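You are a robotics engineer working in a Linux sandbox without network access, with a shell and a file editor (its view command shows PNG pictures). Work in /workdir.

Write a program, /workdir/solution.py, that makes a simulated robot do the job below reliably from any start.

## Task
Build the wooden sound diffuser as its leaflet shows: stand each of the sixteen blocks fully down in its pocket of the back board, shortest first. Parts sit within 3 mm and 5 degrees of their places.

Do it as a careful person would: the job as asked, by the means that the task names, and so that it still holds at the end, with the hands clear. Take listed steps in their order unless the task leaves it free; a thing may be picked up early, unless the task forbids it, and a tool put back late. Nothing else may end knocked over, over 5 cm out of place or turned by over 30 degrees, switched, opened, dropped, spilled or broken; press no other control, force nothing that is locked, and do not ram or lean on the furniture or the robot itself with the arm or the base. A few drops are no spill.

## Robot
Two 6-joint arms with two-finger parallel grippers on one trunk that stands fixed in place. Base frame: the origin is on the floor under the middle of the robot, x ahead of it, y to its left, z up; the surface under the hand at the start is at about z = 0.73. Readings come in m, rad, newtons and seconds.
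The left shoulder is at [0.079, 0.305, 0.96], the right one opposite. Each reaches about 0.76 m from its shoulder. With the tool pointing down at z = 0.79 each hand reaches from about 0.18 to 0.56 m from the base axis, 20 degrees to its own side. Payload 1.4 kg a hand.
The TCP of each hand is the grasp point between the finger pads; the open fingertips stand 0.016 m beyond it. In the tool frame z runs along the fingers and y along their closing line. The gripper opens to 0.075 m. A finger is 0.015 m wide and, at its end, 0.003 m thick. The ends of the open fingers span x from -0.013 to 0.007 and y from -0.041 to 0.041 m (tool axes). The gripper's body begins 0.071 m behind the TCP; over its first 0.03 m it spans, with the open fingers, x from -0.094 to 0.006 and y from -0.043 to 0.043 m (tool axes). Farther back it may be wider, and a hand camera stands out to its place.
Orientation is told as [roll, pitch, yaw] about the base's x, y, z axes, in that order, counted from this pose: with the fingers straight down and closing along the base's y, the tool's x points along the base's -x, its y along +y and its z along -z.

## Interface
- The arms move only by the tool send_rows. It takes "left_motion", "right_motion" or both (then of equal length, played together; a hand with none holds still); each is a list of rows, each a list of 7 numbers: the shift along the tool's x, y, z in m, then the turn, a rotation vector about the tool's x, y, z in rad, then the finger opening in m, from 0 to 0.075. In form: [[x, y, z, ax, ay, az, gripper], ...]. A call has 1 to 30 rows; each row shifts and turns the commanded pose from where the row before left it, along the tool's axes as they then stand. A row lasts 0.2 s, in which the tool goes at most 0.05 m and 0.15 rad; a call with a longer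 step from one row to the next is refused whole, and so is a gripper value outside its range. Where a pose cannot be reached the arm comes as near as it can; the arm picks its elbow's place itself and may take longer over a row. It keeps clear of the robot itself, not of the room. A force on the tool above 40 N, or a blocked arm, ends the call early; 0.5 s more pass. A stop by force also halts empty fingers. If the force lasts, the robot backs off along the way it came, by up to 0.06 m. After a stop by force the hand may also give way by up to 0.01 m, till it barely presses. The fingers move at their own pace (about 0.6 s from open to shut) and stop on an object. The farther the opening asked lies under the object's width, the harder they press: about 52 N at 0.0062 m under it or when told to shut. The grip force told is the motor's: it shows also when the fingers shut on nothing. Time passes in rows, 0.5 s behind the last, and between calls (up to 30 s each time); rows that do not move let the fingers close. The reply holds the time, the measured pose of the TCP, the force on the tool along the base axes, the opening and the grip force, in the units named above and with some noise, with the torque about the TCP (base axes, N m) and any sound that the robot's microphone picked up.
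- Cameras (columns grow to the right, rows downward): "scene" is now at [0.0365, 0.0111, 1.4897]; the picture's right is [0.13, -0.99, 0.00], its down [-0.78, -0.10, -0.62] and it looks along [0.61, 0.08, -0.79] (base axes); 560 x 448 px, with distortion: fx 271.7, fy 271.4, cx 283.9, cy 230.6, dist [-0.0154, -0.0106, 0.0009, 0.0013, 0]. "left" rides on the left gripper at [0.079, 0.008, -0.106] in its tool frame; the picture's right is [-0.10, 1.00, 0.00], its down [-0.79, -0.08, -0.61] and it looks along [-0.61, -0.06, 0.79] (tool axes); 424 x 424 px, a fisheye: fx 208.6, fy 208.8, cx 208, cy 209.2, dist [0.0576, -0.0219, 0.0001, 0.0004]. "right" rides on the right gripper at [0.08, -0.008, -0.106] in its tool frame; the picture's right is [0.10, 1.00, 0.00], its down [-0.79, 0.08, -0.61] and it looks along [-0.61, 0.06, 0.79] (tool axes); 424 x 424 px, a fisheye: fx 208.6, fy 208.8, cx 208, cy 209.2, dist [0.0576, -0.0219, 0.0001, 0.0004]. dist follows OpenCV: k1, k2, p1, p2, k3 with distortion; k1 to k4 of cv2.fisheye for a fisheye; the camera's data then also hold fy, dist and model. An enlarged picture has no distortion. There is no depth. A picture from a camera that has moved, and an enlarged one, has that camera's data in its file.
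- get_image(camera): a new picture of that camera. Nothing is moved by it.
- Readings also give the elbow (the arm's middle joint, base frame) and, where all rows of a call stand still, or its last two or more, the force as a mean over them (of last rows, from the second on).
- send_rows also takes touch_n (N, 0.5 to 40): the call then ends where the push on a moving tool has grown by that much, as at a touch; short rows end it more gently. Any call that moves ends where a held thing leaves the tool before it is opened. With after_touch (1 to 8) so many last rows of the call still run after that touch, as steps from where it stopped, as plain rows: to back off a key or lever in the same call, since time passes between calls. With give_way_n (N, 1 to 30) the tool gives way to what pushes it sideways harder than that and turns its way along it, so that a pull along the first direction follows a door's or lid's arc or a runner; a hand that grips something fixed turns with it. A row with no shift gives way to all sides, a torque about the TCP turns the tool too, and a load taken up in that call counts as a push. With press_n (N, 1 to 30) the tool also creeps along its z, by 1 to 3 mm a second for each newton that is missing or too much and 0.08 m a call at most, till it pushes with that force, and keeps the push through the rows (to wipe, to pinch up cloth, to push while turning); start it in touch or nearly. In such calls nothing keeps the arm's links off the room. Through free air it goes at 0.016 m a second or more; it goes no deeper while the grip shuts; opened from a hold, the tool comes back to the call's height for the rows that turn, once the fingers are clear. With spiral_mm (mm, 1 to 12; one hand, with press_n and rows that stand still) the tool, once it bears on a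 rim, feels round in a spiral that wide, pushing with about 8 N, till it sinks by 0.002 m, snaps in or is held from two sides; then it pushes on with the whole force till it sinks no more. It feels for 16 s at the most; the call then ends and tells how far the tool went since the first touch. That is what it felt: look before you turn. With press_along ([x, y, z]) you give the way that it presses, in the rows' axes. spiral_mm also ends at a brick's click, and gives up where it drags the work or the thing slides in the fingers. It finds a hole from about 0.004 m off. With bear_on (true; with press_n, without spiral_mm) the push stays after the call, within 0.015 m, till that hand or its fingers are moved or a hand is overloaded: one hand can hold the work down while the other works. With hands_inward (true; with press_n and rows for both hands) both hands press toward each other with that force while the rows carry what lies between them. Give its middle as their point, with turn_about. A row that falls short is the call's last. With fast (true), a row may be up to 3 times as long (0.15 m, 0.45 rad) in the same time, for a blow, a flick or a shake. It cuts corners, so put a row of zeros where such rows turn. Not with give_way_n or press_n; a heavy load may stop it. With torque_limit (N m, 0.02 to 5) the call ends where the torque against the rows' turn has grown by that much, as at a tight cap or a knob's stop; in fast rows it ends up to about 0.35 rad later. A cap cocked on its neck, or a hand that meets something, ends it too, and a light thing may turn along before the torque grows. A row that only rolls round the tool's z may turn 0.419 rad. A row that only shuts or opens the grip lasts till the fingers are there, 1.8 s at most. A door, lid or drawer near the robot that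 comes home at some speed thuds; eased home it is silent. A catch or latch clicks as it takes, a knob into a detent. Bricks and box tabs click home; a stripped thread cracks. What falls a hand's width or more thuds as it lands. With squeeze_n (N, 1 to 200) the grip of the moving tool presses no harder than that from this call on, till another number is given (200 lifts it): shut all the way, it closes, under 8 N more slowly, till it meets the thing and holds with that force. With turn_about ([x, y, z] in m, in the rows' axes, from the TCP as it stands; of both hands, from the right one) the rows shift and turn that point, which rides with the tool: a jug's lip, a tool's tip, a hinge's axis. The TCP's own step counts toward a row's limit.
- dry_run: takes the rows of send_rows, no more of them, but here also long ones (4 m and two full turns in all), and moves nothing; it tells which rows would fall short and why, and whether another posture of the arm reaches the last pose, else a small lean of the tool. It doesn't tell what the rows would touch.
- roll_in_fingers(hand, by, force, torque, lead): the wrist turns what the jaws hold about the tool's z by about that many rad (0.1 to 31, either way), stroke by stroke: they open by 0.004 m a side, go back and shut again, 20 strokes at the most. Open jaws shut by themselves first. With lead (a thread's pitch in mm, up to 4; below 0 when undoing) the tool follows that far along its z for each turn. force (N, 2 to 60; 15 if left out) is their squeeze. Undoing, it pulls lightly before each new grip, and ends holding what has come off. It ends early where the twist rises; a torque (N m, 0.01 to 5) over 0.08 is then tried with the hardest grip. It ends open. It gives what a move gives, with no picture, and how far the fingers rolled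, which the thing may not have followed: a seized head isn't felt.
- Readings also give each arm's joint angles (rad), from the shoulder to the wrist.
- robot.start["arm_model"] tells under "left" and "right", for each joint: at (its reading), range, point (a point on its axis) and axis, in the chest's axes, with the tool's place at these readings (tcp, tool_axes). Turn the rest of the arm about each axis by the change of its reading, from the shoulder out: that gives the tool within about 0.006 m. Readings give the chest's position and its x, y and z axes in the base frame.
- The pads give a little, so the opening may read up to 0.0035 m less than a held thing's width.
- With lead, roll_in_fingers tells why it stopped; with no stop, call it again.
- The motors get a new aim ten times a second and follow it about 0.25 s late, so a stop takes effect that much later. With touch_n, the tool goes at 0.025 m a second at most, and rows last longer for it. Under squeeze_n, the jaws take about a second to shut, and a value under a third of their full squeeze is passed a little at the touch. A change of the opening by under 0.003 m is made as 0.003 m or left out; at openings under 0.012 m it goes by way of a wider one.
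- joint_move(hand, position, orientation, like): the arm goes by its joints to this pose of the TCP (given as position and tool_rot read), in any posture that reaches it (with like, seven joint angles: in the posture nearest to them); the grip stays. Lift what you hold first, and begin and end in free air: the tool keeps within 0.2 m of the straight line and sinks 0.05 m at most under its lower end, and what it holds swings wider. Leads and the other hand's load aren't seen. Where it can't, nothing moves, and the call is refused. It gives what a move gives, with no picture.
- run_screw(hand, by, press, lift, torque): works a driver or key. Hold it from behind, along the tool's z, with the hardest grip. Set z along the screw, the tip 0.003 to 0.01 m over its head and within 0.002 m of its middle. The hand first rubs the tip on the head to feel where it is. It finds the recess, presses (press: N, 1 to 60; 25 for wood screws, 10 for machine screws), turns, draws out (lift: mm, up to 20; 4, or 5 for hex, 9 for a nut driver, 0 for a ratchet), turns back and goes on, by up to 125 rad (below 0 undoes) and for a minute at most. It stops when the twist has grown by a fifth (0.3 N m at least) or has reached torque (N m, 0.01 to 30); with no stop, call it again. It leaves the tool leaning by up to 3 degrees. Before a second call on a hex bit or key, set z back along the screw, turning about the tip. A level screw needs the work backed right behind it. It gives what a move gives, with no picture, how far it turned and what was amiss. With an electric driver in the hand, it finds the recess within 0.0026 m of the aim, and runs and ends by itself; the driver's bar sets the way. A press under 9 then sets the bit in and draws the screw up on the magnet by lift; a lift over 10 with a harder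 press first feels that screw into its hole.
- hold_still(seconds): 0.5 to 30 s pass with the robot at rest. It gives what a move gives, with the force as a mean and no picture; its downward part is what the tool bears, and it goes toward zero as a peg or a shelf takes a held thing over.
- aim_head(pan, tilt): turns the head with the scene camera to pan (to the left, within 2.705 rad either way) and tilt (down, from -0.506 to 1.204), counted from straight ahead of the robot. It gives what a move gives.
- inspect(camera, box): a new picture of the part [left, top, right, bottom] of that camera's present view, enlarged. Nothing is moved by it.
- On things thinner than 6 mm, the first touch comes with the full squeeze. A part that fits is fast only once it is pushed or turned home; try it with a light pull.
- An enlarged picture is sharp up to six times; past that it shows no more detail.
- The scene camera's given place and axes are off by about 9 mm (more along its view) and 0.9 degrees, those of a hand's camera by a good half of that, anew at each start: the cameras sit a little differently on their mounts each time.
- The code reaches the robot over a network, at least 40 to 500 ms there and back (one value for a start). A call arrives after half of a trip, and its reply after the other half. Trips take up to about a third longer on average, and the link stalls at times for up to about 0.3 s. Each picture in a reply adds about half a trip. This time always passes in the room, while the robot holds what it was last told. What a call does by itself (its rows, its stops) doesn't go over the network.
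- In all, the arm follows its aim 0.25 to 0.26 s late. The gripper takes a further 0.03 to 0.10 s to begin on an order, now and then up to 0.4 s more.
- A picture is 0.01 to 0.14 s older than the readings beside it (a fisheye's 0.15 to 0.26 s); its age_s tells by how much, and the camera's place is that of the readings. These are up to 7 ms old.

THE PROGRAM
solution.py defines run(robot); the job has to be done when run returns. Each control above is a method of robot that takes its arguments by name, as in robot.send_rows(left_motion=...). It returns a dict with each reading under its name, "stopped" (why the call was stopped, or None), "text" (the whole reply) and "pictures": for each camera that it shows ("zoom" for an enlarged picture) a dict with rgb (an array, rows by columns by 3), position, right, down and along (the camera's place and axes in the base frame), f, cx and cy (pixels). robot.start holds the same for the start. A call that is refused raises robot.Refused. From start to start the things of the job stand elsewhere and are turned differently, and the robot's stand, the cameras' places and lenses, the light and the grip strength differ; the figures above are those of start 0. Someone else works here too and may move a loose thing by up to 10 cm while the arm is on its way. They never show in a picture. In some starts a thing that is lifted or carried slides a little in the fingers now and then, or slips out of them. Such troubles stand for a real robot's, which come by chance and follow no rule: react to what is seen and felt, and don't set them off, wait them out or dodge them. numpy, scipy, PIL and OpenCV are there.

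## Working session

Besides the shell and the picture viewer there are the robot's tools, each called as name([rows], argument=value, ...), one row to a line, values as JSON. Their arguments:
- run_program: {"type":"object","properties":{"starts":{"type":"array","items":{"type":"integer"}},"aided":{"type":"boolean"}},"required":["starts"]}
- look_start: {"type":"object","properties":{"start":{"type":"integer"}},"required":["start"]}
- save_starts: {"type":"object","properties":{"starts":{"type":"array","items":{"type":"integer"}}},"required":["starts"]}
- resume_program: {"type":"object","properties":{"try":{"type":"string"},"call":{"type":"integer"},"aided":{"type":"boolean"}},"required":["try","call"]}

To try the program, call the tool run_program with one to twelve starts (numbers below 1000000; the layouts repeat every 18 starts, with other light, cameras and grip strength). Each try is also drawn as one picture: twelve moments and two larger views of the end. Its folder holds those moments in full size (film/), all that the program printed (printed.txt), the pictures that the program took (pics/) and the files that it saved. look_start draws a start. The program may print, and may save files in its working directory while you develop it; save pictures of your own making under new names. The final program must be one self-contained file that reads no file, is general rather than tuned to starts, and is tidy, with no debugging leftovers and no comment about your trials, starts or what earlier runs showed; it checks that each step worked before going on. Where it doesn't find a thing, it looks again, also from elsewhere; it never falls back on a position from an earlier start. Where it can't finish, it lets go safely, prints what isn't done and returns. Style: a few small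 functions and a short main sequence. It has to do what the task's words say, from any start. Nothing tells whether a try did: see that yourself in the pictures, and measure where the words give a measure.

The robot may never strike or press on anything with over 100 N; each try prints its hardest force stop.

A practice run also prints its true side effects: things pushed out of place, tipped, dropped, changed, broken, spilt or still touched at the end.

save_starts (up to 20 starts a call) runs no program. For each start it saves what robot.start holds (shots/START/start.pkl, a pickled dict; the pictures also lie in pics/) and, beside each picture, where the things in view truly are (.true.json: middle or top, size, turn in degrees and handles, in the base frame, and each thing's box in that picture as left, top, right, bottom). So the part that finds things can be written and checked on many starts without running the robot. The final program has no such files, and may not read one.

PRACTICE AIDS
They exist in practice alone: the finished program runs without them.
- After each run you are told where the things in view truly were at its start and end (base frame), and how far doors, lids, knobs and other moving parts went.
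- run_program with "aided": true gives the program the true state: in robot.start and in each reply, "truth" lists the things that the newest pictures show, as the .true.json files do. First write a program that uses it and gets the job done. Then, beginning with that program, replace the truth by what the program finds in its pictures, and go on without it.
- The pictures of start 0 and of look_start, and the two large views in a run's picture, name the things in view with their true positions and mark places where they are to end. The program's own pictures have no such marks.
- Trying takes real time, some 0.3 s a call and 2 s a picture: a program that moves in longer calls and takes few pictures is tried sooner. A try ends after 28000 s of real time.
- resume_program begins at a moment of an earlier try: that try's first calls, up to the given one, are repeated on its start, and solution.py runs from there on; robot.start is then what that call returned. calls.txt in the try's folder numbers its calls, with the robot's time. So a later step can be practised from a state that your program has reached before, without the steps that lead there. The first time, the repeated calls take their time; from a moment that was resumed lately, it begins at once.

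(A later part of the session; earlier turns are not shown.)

run_program(starts=[1,5,6,8,10,12], aided=true)

```text
start 1: the program crashed; ended at 0 s after 1 calls; force stops 0; side effects: none; picture: runs/017_start1/film.png
truly, at the start (base frame, m): pale diffuser block middle [0.568, -0.334, 0.745], turned 166.0 degrees; pale diffuser block middle [0.431, 0.109, 0.745], turned -92.0 degrees; pale diffuser block middle [0.412, 0.19, 0.745], turned 89.0 degrees; pale diffuser block middle [0.594, -0.21, 0.745], turned -98.0 degrees; orange diffuser block middle [0.592, 0.147, 0.755], turned -146.0 degrees; orange diffuser block middle [0.304, -0.29, 0.755], turned -137.0 degrees; orange diffuser block middle [0.519, -0.205, 0.755], turned 3.0 degrees; orange diffuser block middle [0.588, 0.033, 0.755], turned -59.0 degrees; teal diffuser block middle [0.456, -0.235, 0.765], turned -161.0 degrees; teal diffuser block middle [0.379, -0.21, 0.765], turned 20.0 degrees; teal diffuser block middle [0.293, -0.212, 0.765], turned -73.0 degrees; teal diffuser block middle [0.302, 0.122, 0.765], turned 1.0 degrees; dark diffuser block middle [0.422, -0.32, 0.775], turned 14.0 degrees; dark diffuser block middle [0.362, 0.126, 0.775], turned 78.0 degrees; dark diffuser block middle [0.493, 0.133, 0.775], turned 8.0 degrees; dark diffuser block middle [0.567, -0.086, 0.775], turned -100.0 degrees
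truly, at the end (base frame, m): pale diffuser block middle [0.568, -0.334, 0.745], turned 166.0 degrees; pale diffuser block middle [0.431, 0.109, 0.745], turned -92.0 degrees; pale diffuser block middle [0.412, 0.19, 0.745], turned 89.0 degrees; pale diffuser block middle [0.594, -0.21, 0.745], turned -98.0 degrees; orange diffuser block middle [0.592, 0.147, 0.755], turned -146.0 degrees; orange diffuser block middle [0.304, -0.29, 0.755], turned -137.0 degrees; orange diffuser block middle [0.519, -0.205, 0.755], turned 3.0 degrees; orange diffuser block middle [0.588, 0.033, 0.755], turned -59.0 degrees; teal diffuser block middle [0.456, -0.235, 0.765], turned -161.0 degrees; teal diffuser block middle [0.379, -0.21, 0.765], turned 20.0 degrees; teal diffuser block middle [0.293, -0.212, 0.765], turned -73.0 degrees; teal diffuser block middle [0.302, 0.122, 0.765], turned 1.0 degrees; dark diffuser block middle [0.422, -0.32, 0.775], turned 14.0 degrees; dark diffuser block middle [0.362, 0.126, 0.775], turned 78.0 degrees; dark diffuser block middle [0.493, 0.133, 0.775], turned 8.0 degrees; dark diffuser block middle [0.567, -0.086, 0.775], turned -100.0 degrees
Traceback (most recent call last):
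  File "solution.py", line 994, in run
    arm.follow(arm.reach(arm.home)[None], 0.15)
    ~~~~~~~~~~^^^^^^^^^^^^^^^^^^^^^^^^^^^^^^^^^
  File "solution.py", line 650, in follow
    senses, miss = self.drive(np.array([np.interp(marks, way, joint) for joint in corners.T]).T, rest)
                   ~~~~~~~~~~^^^^^^^^^^^^^^^^^^^^^^^^^^^^^^^^^^^^^^^^^^^^^^^^^^^^^^^^^^^^^^^^^^^^^^^^^
  File "solution.py", line 639, in drive
    self.send([*aims] + [aims[-1]] * rest)
    ~~~~~~~~~^^^^^^^^^^^^^^^^^^^^^^^^^^^^^
  File "solution.py", line 620, in send
    reply = self.robot.send_rows(**{self.name + "_motion": rows[first:first + 30]})
Refused: 0.0751 is not a number from 0 to 0.075

start 5: the program ran to its end; ended at 1059 s after 619 calls; force stops 0; side effects: wd dark1 on the floor; wd dark2 on the floor; picture: runs/017_start5/film.png
truly, at the start (base frame, m): pale diffuser block middle [0.509, -0.295, 0.745], turned -60.0 degrees; pale diffuser block middle [0.574, 0.223, 0.745], turned 75.0 degrees; pale diffuser block middle [0.358, 0.205, 0.745], turned -104.0 degrees; pale diffuser block middle [0.597, -0.168, 0.745], turned -97.0 degrees; orange diffuser block middle [0.566, 0.002, 0.755], turned 174.0 degrees; orange diffuser block middle [0.292, -0.369, 0.755], turned -105.0 degrees; orange diffuser block middle [0.3, -0.217, 0.755], turned -162.0 degrees; orange diffuser block middle [0.589, -0.238, 0.755], turned -112.0 degrees; teal diffuser block middle [0.487, 0.113, 0.765], turned -81.0 degrees; teal diffuser block middle [0.404, -0.32, 0.765], turned -71.0 degrees; teal diffuser block middle [0.292, -0.299, 0.765], turned 33.0 degrees; teal diffuser block middle [0.588, 0.097, 0.765], turned 132.0 degrees; dark diffuser block middle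 [0.432, -0.233, 0.775], turned -106.0 degrees; dark diffuser block middle [0.452, 0.209, 0.775], turned -87.0 degrees; dark diffuser block middle [0.286, 0.117, 0.775], turned 84.0 degrees; dark diffuser block middle [0.589, -0.081, 0.775], turned -122.0 degrees
truly, at the end (base frame, m): pale diffuser block middle [0.487, -0.114, 0.76], turned -90.0 degrees; pale diffuser block middle [0.397, -0.024, 0.76], turned 90.0 degrees; pale diffuser block middle [0.442, 0.021, 0.76], turned -89.0 degrees; pale diffuser block middle [0.353, -0.069, 0.76], turned -90.0 degrees; orange diffuser block middle [0.353, 0.02, 0.77], turned 90.0 degrees; orange diffuser block middle [0.328, -0.377, 0.75], turned -92.0 degrees; orange diffuser block middle [0.442, -0.114, 0.77], turned -180.0 degrees; orange diffuser block middle [0.493, -0.052, 0.778], turned -90.0 degrees; teal diffuser block middle [0.398, 0.021, 0.78], turned -90.0 degrees; teal diffuser block middle [0.353, -0.113, 0.78], turned 0.0 degrees; teal diffuser block middle [0.451, -0.015, 0.788], turned 91.0 degrees; teal diffuser block middle [0.588, 0.097, 0.765], turned 132.0 degrees; dark diffuser block middle [0.357, -0.215, 0.75], turned -107.0 degrees; dark diffuser block middle [-0.794, 0.845, 0.045], turned 157.0 degrees; dark diffuser block middle [0.103, -0.304, 0.02], turned 110.0 degrees; dark diffuser block middle [0.589, -0.081, 0.775], turned -122.0 degrees
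seated 8 samples 13

start 6: the program ran to its end; ended at 949 s after 473 calls; force stops 0; side effects: none; picture: runs/017_start6/film.png
truly, at the start (base frame, m): pale diffuser block middle [0.45, -0.273, 0.745], turned -147.0 degrees; pale diffuser block middle [0.469, 0.2, 0.745], turned -80.0 degrees; pale diffuser block middle [0.283, 0.119, 0.745], turned 66.0 degrees; pale diffuser block middle [0.372, -0.305, 0.745], turned -65.0 degrees; orange diffuser block middle [0.307, 0.186, 0.755], turned 5.0 degrees; orange diffuser block middle [0.358, -0.208, 0.755], turned -90.0 degrees; orange diffuser block middle [0.241, -0.206, 0.755], turned 5.0 degrees; orange diffuser block middle [0.5, 0.12, 0.755], turned -126.0 degrees; teal diffuser block middle [0.537, 0.203, 0.765], turned 98.0 degrees; teal diffuser block middle [0.226, -0.295, 0.765], turned -60.0 degrees; teal diffuser block middle [0.297, -0.276, 0.765], turned 112.0 degrees; teal diffuser block middle [0.52, 0.002, 0.765], turned 22.0 degrees; dark diffuser block middle [0.465, -0.193, 0.775], turned 111.0 degrees; dark diffuser block middle [0.378, 0.193, 0.775], turned 26.0 degrees; dark diffuser block middle [0.428, 0.129, 0.775], turned 171.0 degrees; dark diffuser block middle [0.529, -0.274, 0.775], turned 56.0 degrees
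truly, at the end (base frame, m): pale diffuser block middle [0.348, -0.024, 0.76], turned -90.0 degrees; pale diffuser block middle [0.469, 0.2, 0.745], turned -80.0 degrees; pale diffuser block middle [0.393, 0.021, 0.76], turned 180.0 degrees; pale diffuser block middle [0.336, -0.13, 0.773], turned -18.0 degrees; orange diffuser block middle [0.348, -0.069, 0.77], turned -90.0 degrees; orange diffuser block middle [0.437, -0.024, 0.77], turned 0.0 degrees; orange diffuser block middle [0.342, -0.102, 0.811], turned -4.0 degrees; orange diffuser block middle [0.303, 0.021, 0.77], turned -180.0 degrees; teal diffuser block middle [0.393, -0.024, 0.78], turned 90.0 degrees; teal diffuser block middle [0.437, -0.069, 0.78], turned -90.0 degrees; teal diffuser block middle [0.348, 0.021, 0.78], turned 90.0 degrees; teal diffuser block middle [0.523, -0.056, 0.75], turned -10.0 degrees; dark diffuser block middle [0.534, -0.148, 0.75], turned -174.0 degrees; dark diffuser block middle [0.307, 0.151, 0.75], turned 31.0 degrees; dark diffuser block middle [0.303, -0.024, 0.79], turned 90.0 degrees; dark diffuser block middle [0.472, -0.191, 0.755], turned -76.0 degrees
seated 9 samples 8

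start 8: the program ran to its end; ended at 744 s after 367 calls; force stops 0; side effects: wd pale1 on the floor; wd teal2 on the floor; picture: runs/017_start8/film.png
truly, at the start (base frame, m): pale diffuser block middle [0.585, 0.03, 0.745], turned -11.0 degrees; pale diffuser block middle [0.429, 0.215, 0.745], turned -21.0 degrees; pale diffuser block middle [0.331, 0.118, 0.745], turned -131.0 degrees; pale diffuser block middle [0.577, -0.272, 0.745], turned -105.0 degrees; orange diffuser block middle [0.496, 0.128, 0.755], turned -55.0 degrees; orange diffuser block middle [0.591, -0.133, 0.755], turned -3.0 degrees; orange diffuser block middle [0.322, -0.204, 0.755], turned 178.0 degrees; orange diffuser block middle [0.564, -0.053, 0.755], turned -1.0 degrees; teal diffuser block middle [0.659, 0.221, 0.765], turned -128.0 degrees; teal diffuser block middle [0.29, -0.368, 0.765], turned 36.0 degrees; teal diffuser block middle [0.306, -0.299, 0.765], turned 113.0 degrees; teal diffuser block middle [0.602, 0.094, 0.765], turned -90.0 degrees; dark diffuser block middle [0.504, -0.269, 0.775], turned -141.0 degrees; dark diffuser block middle [0.405, 0.152, 0.775], turned -92.0 degrees; dark diffuser block middle [0.342, 0.202, 0.775], turned -13.0 degrees; dark diffuser block middle [0.596, 0.152, 0.775], turned -98.0 degrees
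truly, at the end (base frame, m): pale diffuser block middle [0.585, 0.03, 0.745], turned -11.0 degrees; pale diffuser block middle [0.281, -0.267, 0.02], turned -99.0 degrees; pale diffuser block middle [0.401, -0.026, 0.771], turned -1.0 degrees; pale diffuser block middle [0.487, -0.114, 0.76], turned -90.0 degrees; orange diffuser block middle [0.496, 0.128, 0.755], turned -55.0 degrees; orange diffuser block middle [0.464, -0.185, 0.75], turned 33.0 degrees; orange diffuser block middle [0.487, -0.024, 0.77], turned 90.0 degrees; orange diffuser block middle [0.442, -0.114, 0.77], turned 90.0 degrees; teal diffuser block middle [0.398, 0.02, 0.78], turned -180.0 degrees; teal diffuser block middle [0.359, -0.235, 0.75], turned -149.0 degrees; teal diffuser block middle [0.602, 0.094, 0.765], turned -90.0 degrees; dark diffuser block middle [0.507, -0.273, 0.775], turned -151.0 degrees; dark diffuser block middle [0.42, 0.208, 0.75], turned 84.0 degrees; dark diffuser block middle [0.308, 0.207, 0.75], turned 173.0 degrees; dark diffuser block middle [0.595, 0.151, 0.775], turned -99.0 degrees; shield can middle [0.323, -0.607, 0.76], turned -90.0 degrees
seated 2 samples 11

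start 10: the program crashed; ended at 0 s after 1 calls; force stops 0; side effects: none; picture: runs/017_start10/film.png
truly, at the start (base frame, m): pale diffuser block middle [0.514, -0.21, 0.745], turned -87.0 degrees; pale diffuser block middle [0.596, -0.061, 0.745], turned 27.0 degrees; pale diffuser block middle [0.338, 0.194, 0.745], turned 111.0 degrees; pale diffuser block middle [0.577, -0.179, 0.745], turned -157.0 degrees; orange diffuser block middle [0.427, 0.126, 0.755], turned -160.0 degrees; orange diffuser block middle [0.421, -0.197, 0.755], turned 24.0 degrees; orange diffuser block middle [0.283, -0.313, 0.755], turned 92.0 degrees; orange diffuser block middle [0.551, -0.274, 0.755], turned -119.0 degrees; teal diffuser block middle [0.602, 0.204, 0.765], turned -88.0 degrees; teal diffuser block middle [0.284, -0.208, 0.765], turned -62.0 degrees; teal diffuser block middle [0.39, -0.328, 0.765], turned -68.0 degrees; teal diffuser block middle [0.583, 0.083, 0.765], turned -74.0 degrees; dark diffuser block middle [0.461, -0.308, 0.775], turned -84.0 degrees; dark diffuser block middle [0.423, 0.204, 0.775], turned 142.0 degrees; dark diffuser block middle [0.528, 0.183, 0.775], turned 179.0 degrees; dark diffuser block middle [0.5, 0.114, 0.775], turned 55.0 degrees
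truly, at the end (base frame, m): pale diffuser block middle [0.514, -0.21, 0.745], turned -87.0 degrees; pale diffuser block middle [0.596, -0.061, 0.745], turned 27.0 degrees; pale diffuser block middle [0.338, 0.194, 0.745], turned 111.0 degrees; pale diffuser block middle [0.577, -0.179, 0.745], turned -157.0 degrees; orange diffuser block middle [0.427, 0.126, 0.755], turned -160.0 degrees; orange diffuser block middle [0.421, -0.197, 0.755], turned 24.0 degrees; orange diffuser block middle [0.283, -0.313, 0.755], turned 92.0 degrees; orange diffuser block middle [0.551, -0.274, 0.755], turned -119.0 degrees; teal diffuser block middle [0.602, 0.204, 0.765], turned -88.0 degrees; teal diffuser block middle [0.284, -0.208, 0.765], turned -62.0 degrees; teal diffuser block middle [0.39, -0.328, 0.765], turned -68.0 degrees; teal diffuser block middle [0.583, 0.083, 0.765], turned -74.0 degrees; dark diffuser block middle [0.461, -0.308, 0.775], turned -84.0 degrees; dark diffuser block middle [0.423, 0.204, 0.775], turned 142.0 degrees; dark diffuser block middle [0.528, 0.183, 0.775], turned 179.0 degrees; dark diffuser block middle [0.5, 0.114, 0.775], turned 55.0 degrees
Traceback (most recent call last):
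  File "solution.py", line 994, in run
    arm.follow(arm.reach(arm.home)[None], 0.15)
    ~~~~~~~~~~^^^^^^^^^^^^^^^^^^^^^^^^^^^^^^^^^
  File "solution.py", line 650, in follow
    senses, miss = self.drive(np.array([np.interp(marks, way, joint) for joint in corners.T]).T, rest)
                   ~~~~~~~~~~^^^^^^^^^^^^^^^^^^^^^^^^^^^^^^^^^^^^^^^^^^^^^^^^^^^^^^^^^^^^^^^^^^^^^^^^^
  File "solution.py", line 639, in drive
    self.send([*aims] + [aims[-1]] * rest)
    ~~~~~~~~~^^^^^^^^^^^^^^^^^^^^^^^^^^^^^
  File "solution.py", line 620, in send
    reply = self.robot.send_rows(**{self.name + "_motion": rows[first:first + 30]})
Refused: 0.0751 is not a number from 0 to 0.075

start 12: the program ran to its end; ended at 800 s after 455 calls; force stops 0; side effects: wd dark1 is still touched; picture: runs/017_start12/film.png
truly, at the start (base frame, m): pale diffuser block middle [0.382, -0.229, 0.745], turned 117.0 degrees; pale diffuser block middle [0.371, 0.2, 0.745], turned -88.0 degrees; pale diffuser block middle [0.243, 0.207, 0.745], turned 42.0 degrees; pale diffuser block middle [0.535, -0.146, 0.745], turned 142.0 degrees; orange diffuser block middle [0.498, 0.121, 0.755], turned -72.0 degrees; orange diffuser block middle [0.249, -0.312, 0.755], turned 46.0 degrees; orange diffuser block middle [0.522, -0.32, 0.755], turned 95.0 degrees; orange diffuser block middle [0.536, 0.02, 0.755], turned 65.0 degrees; teal diffuser block middle [0.518, 0.206, 0.765], turned 30.0 degrees; teal diffuser block middle [0.256, -0.215, 0.765], turned 102.0 degrees; teal diffuser block middle [0.399, -0.33, 0.765], turned -108.0 degrees; teal diffuser block middle [0.387, 0.139, 0.765], turned 92.0 degrees; dark diffuser block middle [0.494, -0.252, 0.775], turned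 -173.0 degrees; dark diffuser block middle [0.324, 0.123, 0.775], turned -103.0 degrees; dark diffuser block middle [0.228, 0.13, 0.775], turned -91.0 degrees; dark diffuser block middle [0.544, -0.052, 0.775], turned -82.0 degrees
truly, at the end (base frame, m): pale diffuser block middle [0.379, -0.194, 0.75], turned -154.0 degrees; pale diffuser block middle [0.392, 0.02, 0.76], turned 180.0 degrees; pale diffuser block middle [0.302, -0.07, 0.76], turned 0.0 degrees; pale diffuser block middle [0.437, -0.114, 0.76], turned 180.0 degrees; orange diffuser block middle [0.502, 0.102, 0.75], turned -44.0 degrees; orange diffuser block middle [0.326, -0.002, 0.783], turned 68.0 degrees; orange diffuser block middle [0.347, -0.069, 0.77], turned -180.0 degrees; orange diffuser block middle [0.464, 0.002, 0.783], turned -4.0 degrees; teal diffuser block middle [0.303, -0.114, 0.78], turned -90.0 degrees; teal diffuser block middle [0.437, -0.069, 0.78], turned 90.0 degrees; teal diffuser block middle [0.392, -0.024, 0.78], turned -180.0 degrees; teal diffuser block middle [0.312, 0.164, 0.75], turned 85.0 degrees; dark diffuser block middle [0.348, -0.114, 0.79], turned -180.0 degrees; dark diffuser block middle [0.184, 0.002, 0.775], turned -2.0 degrees; dark diffuser block middle [0.228, 0.13, 0.775], turned -91.0 degrees; dark diffuser block middle [0.544, -0.052, 0.775], turned -82.0 degrees
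seated 8 samples 10
```

```bash
cd /workdir; ls; ls src dev runs | head -150; wc -l src/*
```

```text
dev
pics
runs
shots
solution.py
src
start0
dev:
a1.py
a2.py
a3.py
a4.py
a5.py
a6.py
a7.py
a8.py
arm1.py
b1.py
b2.py
b3.py
b4.py
b5.py
b6.py
b7.py
b8.py
b9.py
build.py
c1.py
c2.py
c3.py
cal0.pkl
cols.npy
d1.py
dbg.py
e1.py
ex_common.py
grip.py
grip2.py
grounds.pkl
h.py
kin.py
lg
m.py
m0.png
m1.png
m2.png
mont.py
plot.py
sol_016.py
truecam.pkl
vis0.py
z.png
z2.png
z_ex1.py
z_ex2.py
z_ex3.py
z_ex4.py
z_ex5.py
z_ex6.py

runs:
002_start0
003_start0
004_start0
005_start0
006_start0
007_start16
007_start3
007_start4
007_start9
008_start0
008_start1
008_start2
008_start3
008_start4
008_start5
008_start6
008_start7
008_start8
009_start10
009_start11
009_start12
009_start13
009_start14
009_start15
009_start16
009_start17
009_start9
010_start0
011_start0
012_start0
013_start0
014_start0
015_start0
016_start0
016_start2
017_start1
017_start10
017_start12
017_start5
017_start6
017_start8

src:
a_geom.py
b_view.py
c_things.py
d_world.py
e_arm.py
f_plan.py
g_look.py
h_act.py
   70 src/a_geom.py
  117 src/b_view.py
  136 src/c_things.py
  107 src/d_world.py
  217 src/e_arm.py
   76 src/f_plan.py
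  100 src/g_look.py
  118 src/h_act.py
  941 total
```

```bash
cd /workdir; cat src/a_geom.py src/b_view.py
```

```text
"""Builds the skyline diffuser: sixteen blocks, shortest first, into the pockets that the leaflet shows."""
import itertools
from collections import namedtuple

import cv2
import numpy as np
from numpy.linalg import inv, norm
from scipy.optimize import linear_sum_assignment
from scipy.spatial.transform import Rotation

NAMES = ("pale", "orange", "teal", "dark")
HEIGHTS = (0.03, 0.05, 0.07, 0.09)
WIDTH, PITCH, POCKET, BOARD_HALF, POCKET_DEPTH = 0.04, 0.045, 0.041, 0.104, 0.0125
TABLE, RIM, CHAMFER = 0.73, 0.758, 0.0015


# ---------------------------------------------------------------- geometry

def frame(shift=(0, 0, 0), turn=(0, 0, 0)):
    """Poses (4 x 4, broadcast) from shifts and rotation vectors."""
    shift, turn = np.broadcast_arrays(np.array(shift, float), np.array(turn, float))
    pose = np.tile(np.eye(4), shift.shape[:-1] + (1, 1))
    pose[..., :3, :3] = Rotation.from_rotvec(turn.reshape(-1, 3).copy()).as_matrix().reshape(shift.shape + (3,))
    pose[..., :3, 3] = shift
    return pose


def twist(pose):
    return np.r_[pose[:3, 3], Rotation.from_matrix(pose[:3, :3]).as_rotvec()]


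def apply(pose, points):
    """Every pose applied to every point."""
    moved = points.reshape(-1, 3) @ np.swapaxes(pose[..., :3, :3], -1, -2) + pose[..., None, :3, 3]
    return moved.reshape(pose.shape[:-2] + points.shape)


def grid(*axes):
    return np.stack(np.meshgrid(*axes, indexing="ij"), -1).reshape(-1, len(axes))


def yawed(angles):
    return frame(turn=np.multiply.outer(angles, (0, 0, 1)))


def square(centre, half):
    corners = np.array([(-1, -1, 0), (1, -1, 0), (1, 1, 0), (-1, 1, 0)]) * half + centre
    return np.stack([corners, np.roll(corners, -1, 0)], 1)


def pieces(edges, count):
    """Cuts each edge into short pieces."""
    t = ((np.arange(count)[:, None] + (0.15, 0.85)) / count)[..., None]
    return (edges[:, None, None, 0] * (1 - t) + edges[:, None, None, 1] * t).reshape(-1, 2, 3)


Box = namedtuple("Box", "pose half")
CORNERS = grid((-1, 1), (-1, 1), (-1, 1))
CUBE_EDGES = np.array([(a, b) for a, b in itertools.combinations(CORNERS, 2) if (a != b).sum() == 1])
DOWN = frame(turn=(0, np.pi, 0))
QUARTERS = yawed(np.arange(4) * np.pi / 2)
POCKETS = grid(np.linspace(1.5, -1.5, 4) * PITCH, np.linspace(1.5, -1.5, 4) * PITCH, [0])
RIM_EDGES = np.concatenate([pieces(square(centre, POCKET / 2), 3) for centre in POCKETS]
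                           + [pieces(square(0, BOARD_HALF), 12)])
RIM_SIGNS = np.r_[np.ones(192), np.zeros(48)]
ROBOT_PLATE = Box(frame((-0.038, 0, 0.66)), np.array((0.2, 0.4, 0.2)))


def half_of(kind):
    return np.array((WIDTH, WIDTH, HEIGHTS[kind])) / 2


# ---------------------------------------------------------------- pictures

class View:
    """An enlarged picture with its camera's pose."""

    def __init__(self, picture):
        self.rgb = cv2.GaussianBlur(picture["rgb"].astype(np.float32), (0, 0), 0.7)
        root = np.sqrt(self.rgb + 10)
        self.tone = 3 * root - 2 * root.mean(2, keepdims=True)
        self.focal, self.centre = picture["f"], np.array((picture["cx"], picture["cy"]))
        axes = Rotation.from_matrix(np.column_stack([picture[key] for key in ("right", "down", "along")]))
        self.pose = frame(picture["position"], axes.as_rotvec())

    def pixels(self, points):
        seen = apply(inv(self.pose), points)
        return self.centre + self.focal * seen[..., :2] / np.maximum(seen[..., 2:], 0.01)

    def sample(self, image, pixels):
        spots = pixels.reshape(-1, 2).astype(np.float32)
        padded = np.resize(spots, (len(spots) // 512 + 1, 512, 2))
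        values = cv2.remap(image, padded, None, cv2.INTER_LINEAR, borderMode=cv2.BORDER_CONSTANT)
        return values.reshape(-1, *image.shape[2:])[:len(spots)].reshape(pixels.shape[:-1] + image.shape[2:])

    def shows(self, points, boxes=()):
        """Which points lie in the picture and behind none of the boxes."""
        pixels = self.pixels(points)
        shown = ((pixels > 3) & (pixels < np.array(self.rgb.shape[1::-1]) - 4)).all(-1)
        for box in boxes:
            back = inv(box.pose)
            eye = apply(back, self.pose[:3, 3])
            ray = apply(back, points) - eye + 1e-9
            one, other = (-box.half - eye) / ray, (box.half - eye) / ray
            enters, leaves = np.minimum(one, other).max(-1), np.maximum(one, other).min(-1)
            shown &= (enters > leaves) | (enters > 1) | (leaves < 0)
        return shown

    def scale(self, point):
        """Pixels to a metre at that point."""
        return self.focal / norm(point - self.pose[:3, 3])

    def scan(self, edges, poses, blur, weights=1.0, boxes=()):
        """How well the picture's edges run along the model's, for each of many poses."""
        gx, gy = (cv2.Sobel(self.tone, -1, *order, scale=0.125) for order in ((1, 0), (0, 1)))
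        field = np.dstack([(gx * gx - gy * gy).sum(2), (2 * gx * gy).sum(2)])
        field /= (gx * gx + gy * gy).sum(2, keepdims=True) + 0.15
        for box in boxes:
            corners = self.pixels(apply(box.pose, CORNERS * (box.half + 0.002)))
            cv2.fillConvexPoly(field, cv2.convexHull(corners.clip(-9999, 9999).astype(np.int32)), 0)
        field = cv2.GaussianBlur(field, (0, 0), blur * self.scale(poses[:, :3, 3].mean(0)))
        scores = []
        for part in np.array_split(poses, len(poses) * len(edges) // 200000 + 1):
            ends = self.pixels(apply(part, edges))
            along = (ends[:, :, 1] - ends[:, :, 0]) @ (1, 1j) + 1e-6
            scores.append(-(self.sample(field, ends.mean(2)) @ (1, 1j) * along.conj() / along).real)
        return (np.concatenate(scores) * weights).mean(1)

    def measure(self, edges, signs, reach):
        """The normal of each piece of edge, the nearest edge in the picture and its strength."""
        ends = self.pixels(edges)
        along = ends[:, 1] - ends[:, 0]
        normal = along[:, ::-1] * (-1, 1) / (norm(along, axis=1, keepdims=True) + 1e-9)
        steps = np.arange(-int(reach) - 3, int(reach) + 4)
        line = ends[:, None, 0] + np.linspace(0, 1, 7)[:, None] * along[:, None]
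        profile = self.sample(self.tone, line[:, :, None] + steps[:, None] * normal[:, None, None]).mean(1)
        slope = profile[:, 2:] - profile[:, :-2]
        strength = norm(slope, axis=2) * np.where(slope.sum(2) * signs[:, None] >= 0, 1, 0.1)
        before, middle, after, steps = strength[:, :-2], strength[:, 1:-1], strength[:, 2:], steps[2:-2]
        merit = ((middle >= before) & (middle > after)) * np.minimum(middle, 1.5 + 0.2 * middle)
        best = np.arange(len(edges)), (merit * np.exp(-1.4 * (steps / reach) ** 2)).argmax(1)
        bend = np.minimum(before + after - 2 * middle, -1e-6)
        offset = steps[best[1]] + np.clip(0.5 * (before - after) / bend, -0.5, 0.5)[best]
        return normal, ends.mean(1) + offset[:, None] * normal, merit[best]

    def fit(self, edges, pose, slack, reach, signs=0):
        """Draws the model's edges onto the picture's. Gives its pose and which of the pieces agree."""
        if not len(edges):
            return pose, np.zeros(0, bool)
        guess, middles, prior = pose, edges.mean(1), np.diag(1 / np.square(slack))
        for span in np.geomspace(max(reach * self.scale(apply(pose, middles.mean(0))), 2), 2, 5):
            normal, target, strength = self.measure(apply(pose, edges), signs + np.zeros(len(edges)), span)
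            for _ in range(3):
                to_camera = inv(self.pose) @ pose
                seen = apply(to_camera, middles)
                miss = ((target - self.pixels(apply(pose, middles))) * normal).sum(1)
                rate = np.c_[normal, -(normal * seen[:, :2]).sum(1) / seen[:, 2]] * self.focal / seen[:, 2:]
                rate = rate @ to_camera[:3, :3]
                rate = np.c_[rate, np.cross(middles, rate)]
                weight = np.minimum(strength, 1) ** 2 / ((span / 4) ** 2 + miss ** 2 / 2)
                step = np.linalg.solve(rate.T * weight @ rate + prior,
                                       rate.T @ (weight * miss) + prior @ twist(inv(pose) @ guess))
                pose = pose @ frame(step[:3], step[3:])
        return pose, (abs(miss) < 0.8 + 0.0003 * self.focal / seen[:, 2]) & (strength > 0.35)

    def locate(self, edges, poses, slack, reach, signs=0, boxes=()):
        """The pose in which a model fits best, from a coarse set of poses, and its share of agreeing edges."""
        fits = []
        for pose in poses[np.argsort(-self.scan(edges, poses, reach / 3))[:6]]:
            shown = self.shows(apply(pose, edges), boxes).all(1)
            pose, agree = self.fit(edges[shown], pose, slack, reach, (signs + np.zeros(len(edges)))[shown])
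            fits.append((pose, agree.sum() / max(len(agree), len(edges) / 2)))
        return max(fits, key=lambda fit: fit[1])

    def register(self, edges, signs, centre, spread):
        """Corrects the camera's pose by edges whose place is known. Gives the share of them that agrees."""
        if len(edges) < 12:
            return 0
        shifts = np.linspace(-spread, spread, 2 * int(spread / 0.003) + 1)
        poses = frame(centre + grid(shifts, shifts, (-spread / 2, 0, spread / 2)))
        pose, score = self.locate(edges - centre, poses, np.repeat((0.004, 0.012), 3), min(spread, 0.006), signs)
        self.pose = frame(centre) @ inv(pose) @ self.pose
        return score


def placings(xs, ys, z, yaws):
    return (frame(grid(xs, ys, [z]))[:, None] @ yawed(yaws)).reshape(-1, 4, 4)
```

```bash
cd /workdir; cat src/c_things.py src/d_world.py
```

```text
# ---------------------------------------------------------------- blocks, board and leaflet in pictures

Block = namedtuple("Block", "pose half kind")
BLOCK_PIECES = pieces(CUBE_EDGES, 4)
BLOCK_SIDES = np.repeat(CUBE_EDGES.mean(1), 4, axis=0)
BLOCK_SKIN = np.concatenate([np.roll(grid((-1, 1), (-0.6, 0, 0.6), (-0.6, 0, 0.6)), i, 1) for i in range(3)])
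STANDING = np.array((0.005, 0.005, 1e-5, 1e-5, 1e-5, 0.15))
SHEET = frame(turn=(0, -np.pi / 3, 0))
SHEET_HALF = np.array((0.15, 0.212, 0.002))
MAP_MIDDLE, MAP_PITCH = np.array((0.066, -0.126, 0)), 0.0206


def make_block(kind, pose):
    return Block(pose, half_of(kind), kind)


def tints(rgb):
    """How red, how yellow and how light each colour is."""
    r, g, b = np.moveaxis(np.log(rgb + 8), -1, 0)
    return r - g, g - b, (r + g + b) / 3


def coloured(rgb, kind):
    red, yellow, light = tints(rgb)
    return [(abs(red - 0.14) < 0.2) & (abs(yellow - 0.34) < 0.3) & (light > 3.4),
            (red > 0.3) & (yellow > 0.25) & (yellow + 0.7 * light > 3.3),
            red < -0.1,
            (red > 0.55 * yellow) & (yellow < 0.65) & (light < 4.7)][kind]


def facing(view, poses, half, sides):
    """Which of a block's edges or faces are turned toward the camera."""
    eye = apply(inv(poses), view.pose[:3, 3])
    return (np.trunc(sides) * eye[..., None, :] > half).any(-1)


def outline(view, block, boxes):
    """The pieces of a block's chamfered edges that should be in view."""
    beyond = (BLOCK_SIDES * apply(inv(block.pose), view.pose[:3, 3]) - block.half) * abs(BLOCK_SIDES)
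    faces = beyond > 0
    insets = np.where(faces.sum(1, keepdims=True) == 2, 0.5, faces == (beyond.sum(1, keepdims=True) > -CHAMFER))
    edges = (BLOCK_PIECES * block.half - CHAMFER * (insets * BLOCK_SIDES)[:, None])[faces.any(1)]
    return edges[view.shows(apply(block.pose, edges), boxes).all(1)]


def refit(view, block, boxes, slack=STANDING, reaches=(0.005, 0.002)):
    """The block as the picture shows it, how well it agrees (0 to 1) and how much of it is in view."""
    for span in reaches:
        pose, agree = view.fit(outline(view, block, boxes), block.pose, slack, span)
        block = block._replace(pose=pose)
    top = apply(pose, BLOCK_SKIN[np.trunc(BLOCK_SKIN) @ pose[2, :3] > 0.57] * block.half)
    shown = view.shows(top, boxes)
    colour = coloured(view.sample(view.rgb, view.pixels(top[shown])), block.kind).sum() / max(shown.sum(), 1)
    return block, float(agree.sum() / (len(agree) + 3) * min(colour / 0.75, 1)), min(len(agree) / 32, shown.mean())


def inside(points, box, margin):
    return (abs(apply(inv(box.pose), points)) < box.half + margin).all(-1)


def candidates(view, kind, stances, floor, area, boxes):
    """Poses at which a block of this kind may rest, likeliest first."""
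    half = half_of(kind)
    rise = abs(stances[0, 2, :3]) @ half
    spots = grid(np.arange(*area[0], 0.003), np.arange(*area[1], 0.003), [floor + rise])
    probes = spots[:, None] + grid((-0.01, 0.01), (-0.01, 0.01), [rise])
    right = coloured(view.sample(view.rgb, view.pixels(probes)), kind)
    spots, probes, right = (array[right.any(1)] for array in (spots, probes, right))
    shown = view.shows(probes, boxes)
    keep = shown.any(1) & (right | ~shown).all(1)
    for box in boxes:
        keep &= ~inside(spots - (0, 0, rise - 0.014), box, 0.012)
    poses = (frame(spots[keep])[:, None] @ stances).reshape(-1, 4, 4)
    if len(poses):
        seen = facing(view, poses, half, CUBE_EDGES.mean(1)).repeat(2, axis=1)
        poses = poses[np.argsort(-view.scan(pieces(CUBE_EDGES, 2) * half, poses, 0.0015, seen, boxes))]
    return poses


def search(view, kind, poses, boxes, count, slack=STANDING):
    """Up to so many blocks that the picture bears out, from the likeliest poses on."""
    found = []
    for _ in range(count + 10):
        if len(poses):
            others = boxes + [block for _, block in found]
            block, score, shown = refit(view, make_block(kind, poses[0]), others, slack)
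            body = apply(block.pose, BLOCK_PIECES[:, 0] * block.half)
            good = score > 0.67 and shown > 0.55 and not any(inside(body, box, -0.002).any() for box in others)
            found += [(score, block)] * bool(good)
            poses = poses[norm(poses[:, :2, 3] - poses[0, :2, 3], axis=1) > (0.03 if good else 0.008)]
    return [block for _, block in sorted(found, key=lambda pair: -pair[0])[:count]]


def find_board(view, near, spread, yaws):
    """The board's pose in the picture, or None."""
    xs, ys = (np.arange(-spread, spread, 0.009) + middle for middle in near)
    slack = (0.01, 0.01, 0.02, 0.03, 0.03, 0.1)
    pose, score = view.locate(RIM_EDGES, placings(xs, ys, RIM, yaws), slack, 0.01, RIM_SIGNS)
    return pose if score > 0.7 else None


def label_in_front(view, board):
    """The board's pose with the edge that bears the red label toward -x."""
    label = apply(board @ QUARTERS, grid([-0.113], np.linspace(-0.05, 0.05, 21), [-0.012]))
    red = tints(view.sample(view.rgb, view.pixels(label)))[0]
    return board @ QUARTERS[((red > 0.45).mean(1) + (0.3, 0, 0, 0)).argmax()]


def find_leaflet(view, board):
    """The leaflet that leans behind the board, as a thin box, or None."""
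    rim = square((1, 0, 0), 1) * SHEET_HALF
    cells = [square(MAP_MIDDLE + centre * MAP_PITCH / PITCH, MAP_PITCH / 2) for centre in POCKETS]
    edges = apply(SHEET, np.concatenate([pieces(rim, 16), *cells]))
    poses = placings(board[0, 3] + np.arange(0.12, 0.36, 0.008), board[1, 3] + np.arange(-0.2, 0.2, 0.008),
                     TABLE, np.arange(-0.3, 0.3, 0.04))
    pose, score = view.locate(edges, poses, STANDING * (2, 2, 500, 1, 1000, 1), 0.008)
    return Box(pose @ SHEET @ frame((SHEET_HALF[0], 0, 0)), SHEET_HALF) if score > 0.5 else None


def read_map(view, leaflet, boxes):
    """The kind of block for each pocket, as the leaflet's view from above shows it, or None."""
    spots = POCKETS[:, None] * MAP_PITCH / PITCH + grid(*[np.linspace(-0.006, 0.006, 4)] * 2, [0])
    spots = apply(leaflet.pose, spots + MAP_MIDDLE - (SHEET_HALF[0], 0, 0))
    shown = view.shows(spots, [Box(box.pose, box.half + 0.002) for box in boxes])
    if (~shown.any(1)).sum() > 1:
        return None
    red, yellow, light = ((tint * shown).sum(1) / np.maximum(shown.sum(1), 1)
                          for tint in tints(view.sample(view.rgb, view.pixels(spots))))
    seen = shown.any(1)
    cells = np.c_[red, yellow, light] - [tint[seen].mean() for tint in (red, yellow, light)]
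    inks = np.array([(0, 0.1, 0.55), (0.5, 0.25, 0.1), (-0.6, -0.15, 0), (0.1, -0.2, -0.65)])
    cost = norm(cells[:, None] - inks, axis=2) * seen[:, None]
    kinds = linear_sum_assignment(cost.repeat(4, axis=1))[1] // 4
    return list(kinds) if (cost[range(16), kinds] <= cost.min(1)).all() else None


# ---------------------------------------------------------------- what is known of the table

CELL, MAP_CORNER, MAP_SHAPE = 0.002, np.array((0.1, -0.6)), (400, 520)
AREA = ((0.15, 0.76), (-0.42, 0.36))
MARGINS = np.array((0.002, 0.004, 0.006, 0.008, 0.012, 0.016))
UPRIGHT = yawed(np.radians(np.arange(0, 90, 10)))
LYING = yawed(np.radians(np.arange(0, 180, 10))) @ frame(turn=(np.pi / 2, 0, 0))


def disc(radius):
    return cv2.getStructuringElement(cv2.MORPH_ELLIPSE, (2 * int(radius) + 1,) * 2)


def grown(boxes, margin):
    return [Box(box.pose, box.half + margin) for box in boxes]


def clutter_heights(view, world):
    """A height map of the strange things around the kit, from how far their shapes reach up in the picture."""
    board = world.board
    wood = view.sample(view.rgb, view.pixels(apply(board, pieces(square(0, 0.098), 8).mean(1))))
    red, yellow, light = (tint - np.median(usual) for tint, usual in zip(tints(view.rgb), tints(wood)))
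    odd = ((yellow < -0.17 - 0.25 * np.maximum(light, 0)) | (red - 0.55 * yellow > 0.25)).astype(np.uint8)
    scale = view.scale(board[:3, 3])
    odd = cv2.morphologyEx(odd, cv2.MORPH_CLOSE, disc(0.004 * scale))
    odd = cv2.morphologyEx(odd, cv2.MORPH_TOPHAT, disc(0.035 * scale))
    rows, columns = np.nonzero(odd)
    rays = np.c_[(np.c_[columns, rows] - view.centre) / view.focal, np.ones(len(rows))] @ view.pose[:3, :3].T
    ends = view.pose[:3, 3] + rays * (TABLE - view.pose[2, 3]) / rays[:, 2:]
    odd[rows, columns] = view.shows(ends, grown(world.boxes(), 0.006))
    odd = cv2.dilate(cv2.erode(odd, disc(0.004 * scale)), disc(0.007 * scale))
    cells = grid(*(MAP_CORNER[i] + CELL * np.arange(MAP_SHAPE[i]) for i in range(2)), [TABLE])
    heights, gaps = np.zeros(len(cells), np.float32), np.zeros(len(cells))
    for rise in np.arange(0, 0.14, 0.005):
        filled = view.sample(odd, view.pixels(cells + (0, 0, rise))) > 0
        gaps += 0.005 * ~filled
        heights[filled & (gaps < 0.036)] = rise
    spots = np.array([block.pose[:2, 3] for block in world.loose] + [board[:2, 3], (0.1, -0.3), (0.1, 0.3)])
    kit = cv2.fillConvexPoly(np.zeros(MAP_SHAPE, np.uint8), cv2.convexHull(np.c_[cell_of(spots)[::-1]]), 1)
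    return TABLE + heights.reshape(MAP_SHAPE) * (cv2.dilate(kit, disc(0.035 / CELL)) == 0)


def stamp(heights, box):
    """Raises a height map to the top of a box."""
    for axis in np.nonzero(abs(box.pose[2, :3]) > 0.05)[0]:
        spans = [np.linspace(-half, half, int(1600 * half) + 2) for half in box.half]
        spans[axis] = [np.sign(box.pose[2, axis]) * box.half[axis]]
        points = apply(box.pose, grid(*spans))
        np.maximum.at(heights, cell_of(points), points[:, 2])


def cell_of(points):
    cells = np.clip(np.rint((points[..., :2] - MAP_CORNER) / CELL).astype(np.int32), 0, np.int32(MAP_SHAPE) - 1)
    return cells[..., 0], cells[..., 1]


class World:
    """The board, the leaflet and the blocks, in a frame in which the board lies level."""

    def __init__(self, board, leaflet, eye=None):
        self.board, self.leaflet, self.eye = board, leaflet, eye
        self.slab = Box(board @ frame((0, 0, -0.0145)), np.array((BOARD_HALF, BOARD_HALF, 0.014)))
        self.loose, self.seated, self.pattern = [], {}, None
        self.ground = np.full(MAP_SHAPE, TABLE, np.float32)

    def blocks(self, but=None):
        return [block for block in [*self.seated.values(), *self.loose] if block is not but]

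    def boxes(self, but=None):
        return [self.slab, self.leaflet, ROBOT_PLATE] + self.blocks(but)

    def lacking(self, kind):
        return 4 - sum(block.kind == kind for block in self.blocks())

    def seat(self, pocket, kind):
        """A block as it stands in that pocket."""
        return make_block(kind, self.board @ frame(POCKETS[pocket] + (0, 0, HEIGHTS[kind] / 2 - POCKET_DEPTH)))

    def landmarks(self, view, hiding, loose=True):
        """The known edges that should be in view, and their signs."""
        rims = apply(self.board, RIM_EDGES)
        shown = view.shows(rims, self.boxes()[1:] + hiding).all(1)
        edges = [rims[shown]] + [apply(block.pose, outline(view, block, self.boxes(block) + hiding))
                                 for block in (self.blocks() if loose else self.seated.values())]
        edges = np.concatenate(edges)
        return edges, np.r_[RIM_SIGNS[shown], np.zeros(len(edges) - shown.sum())]

    def update(self, view, hiding=()):
        """Follows the loose blocks that are in view, forgets those that are gone and looks for missing ones."""
        for block in list(self.loose):
            again, score, shown = refit(view, block, self.boxes(block) + list(hiding))
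            if shown > 0.55:
                self.loose = [other for other in self.loose if other is not block] + [again] * (score > 0.5)
        for kind in (3, 2, 1, 0):
            if self.lacking(kind) > 0:
                boxes = self.boxes() + list(hiding)
                poses = candidates(view, kind, UPRIGHT, TABLE, AREA, boxes)
                self.loose += search(view, kind, poses, boxes, self.lacking(kind))

    def terrain(self, but=None):
        """Height maps of all that stands on the table, widened by each of the margins."""
        heights = self.ground.copy()
        for box in [self.slab, self.leaflet] + self.blocks(but):
            stamp(heights, box)
        return np.array([cv2.dilate(heights, disc(margin / CELL + 0.5)) for margin in MARGINS])
```

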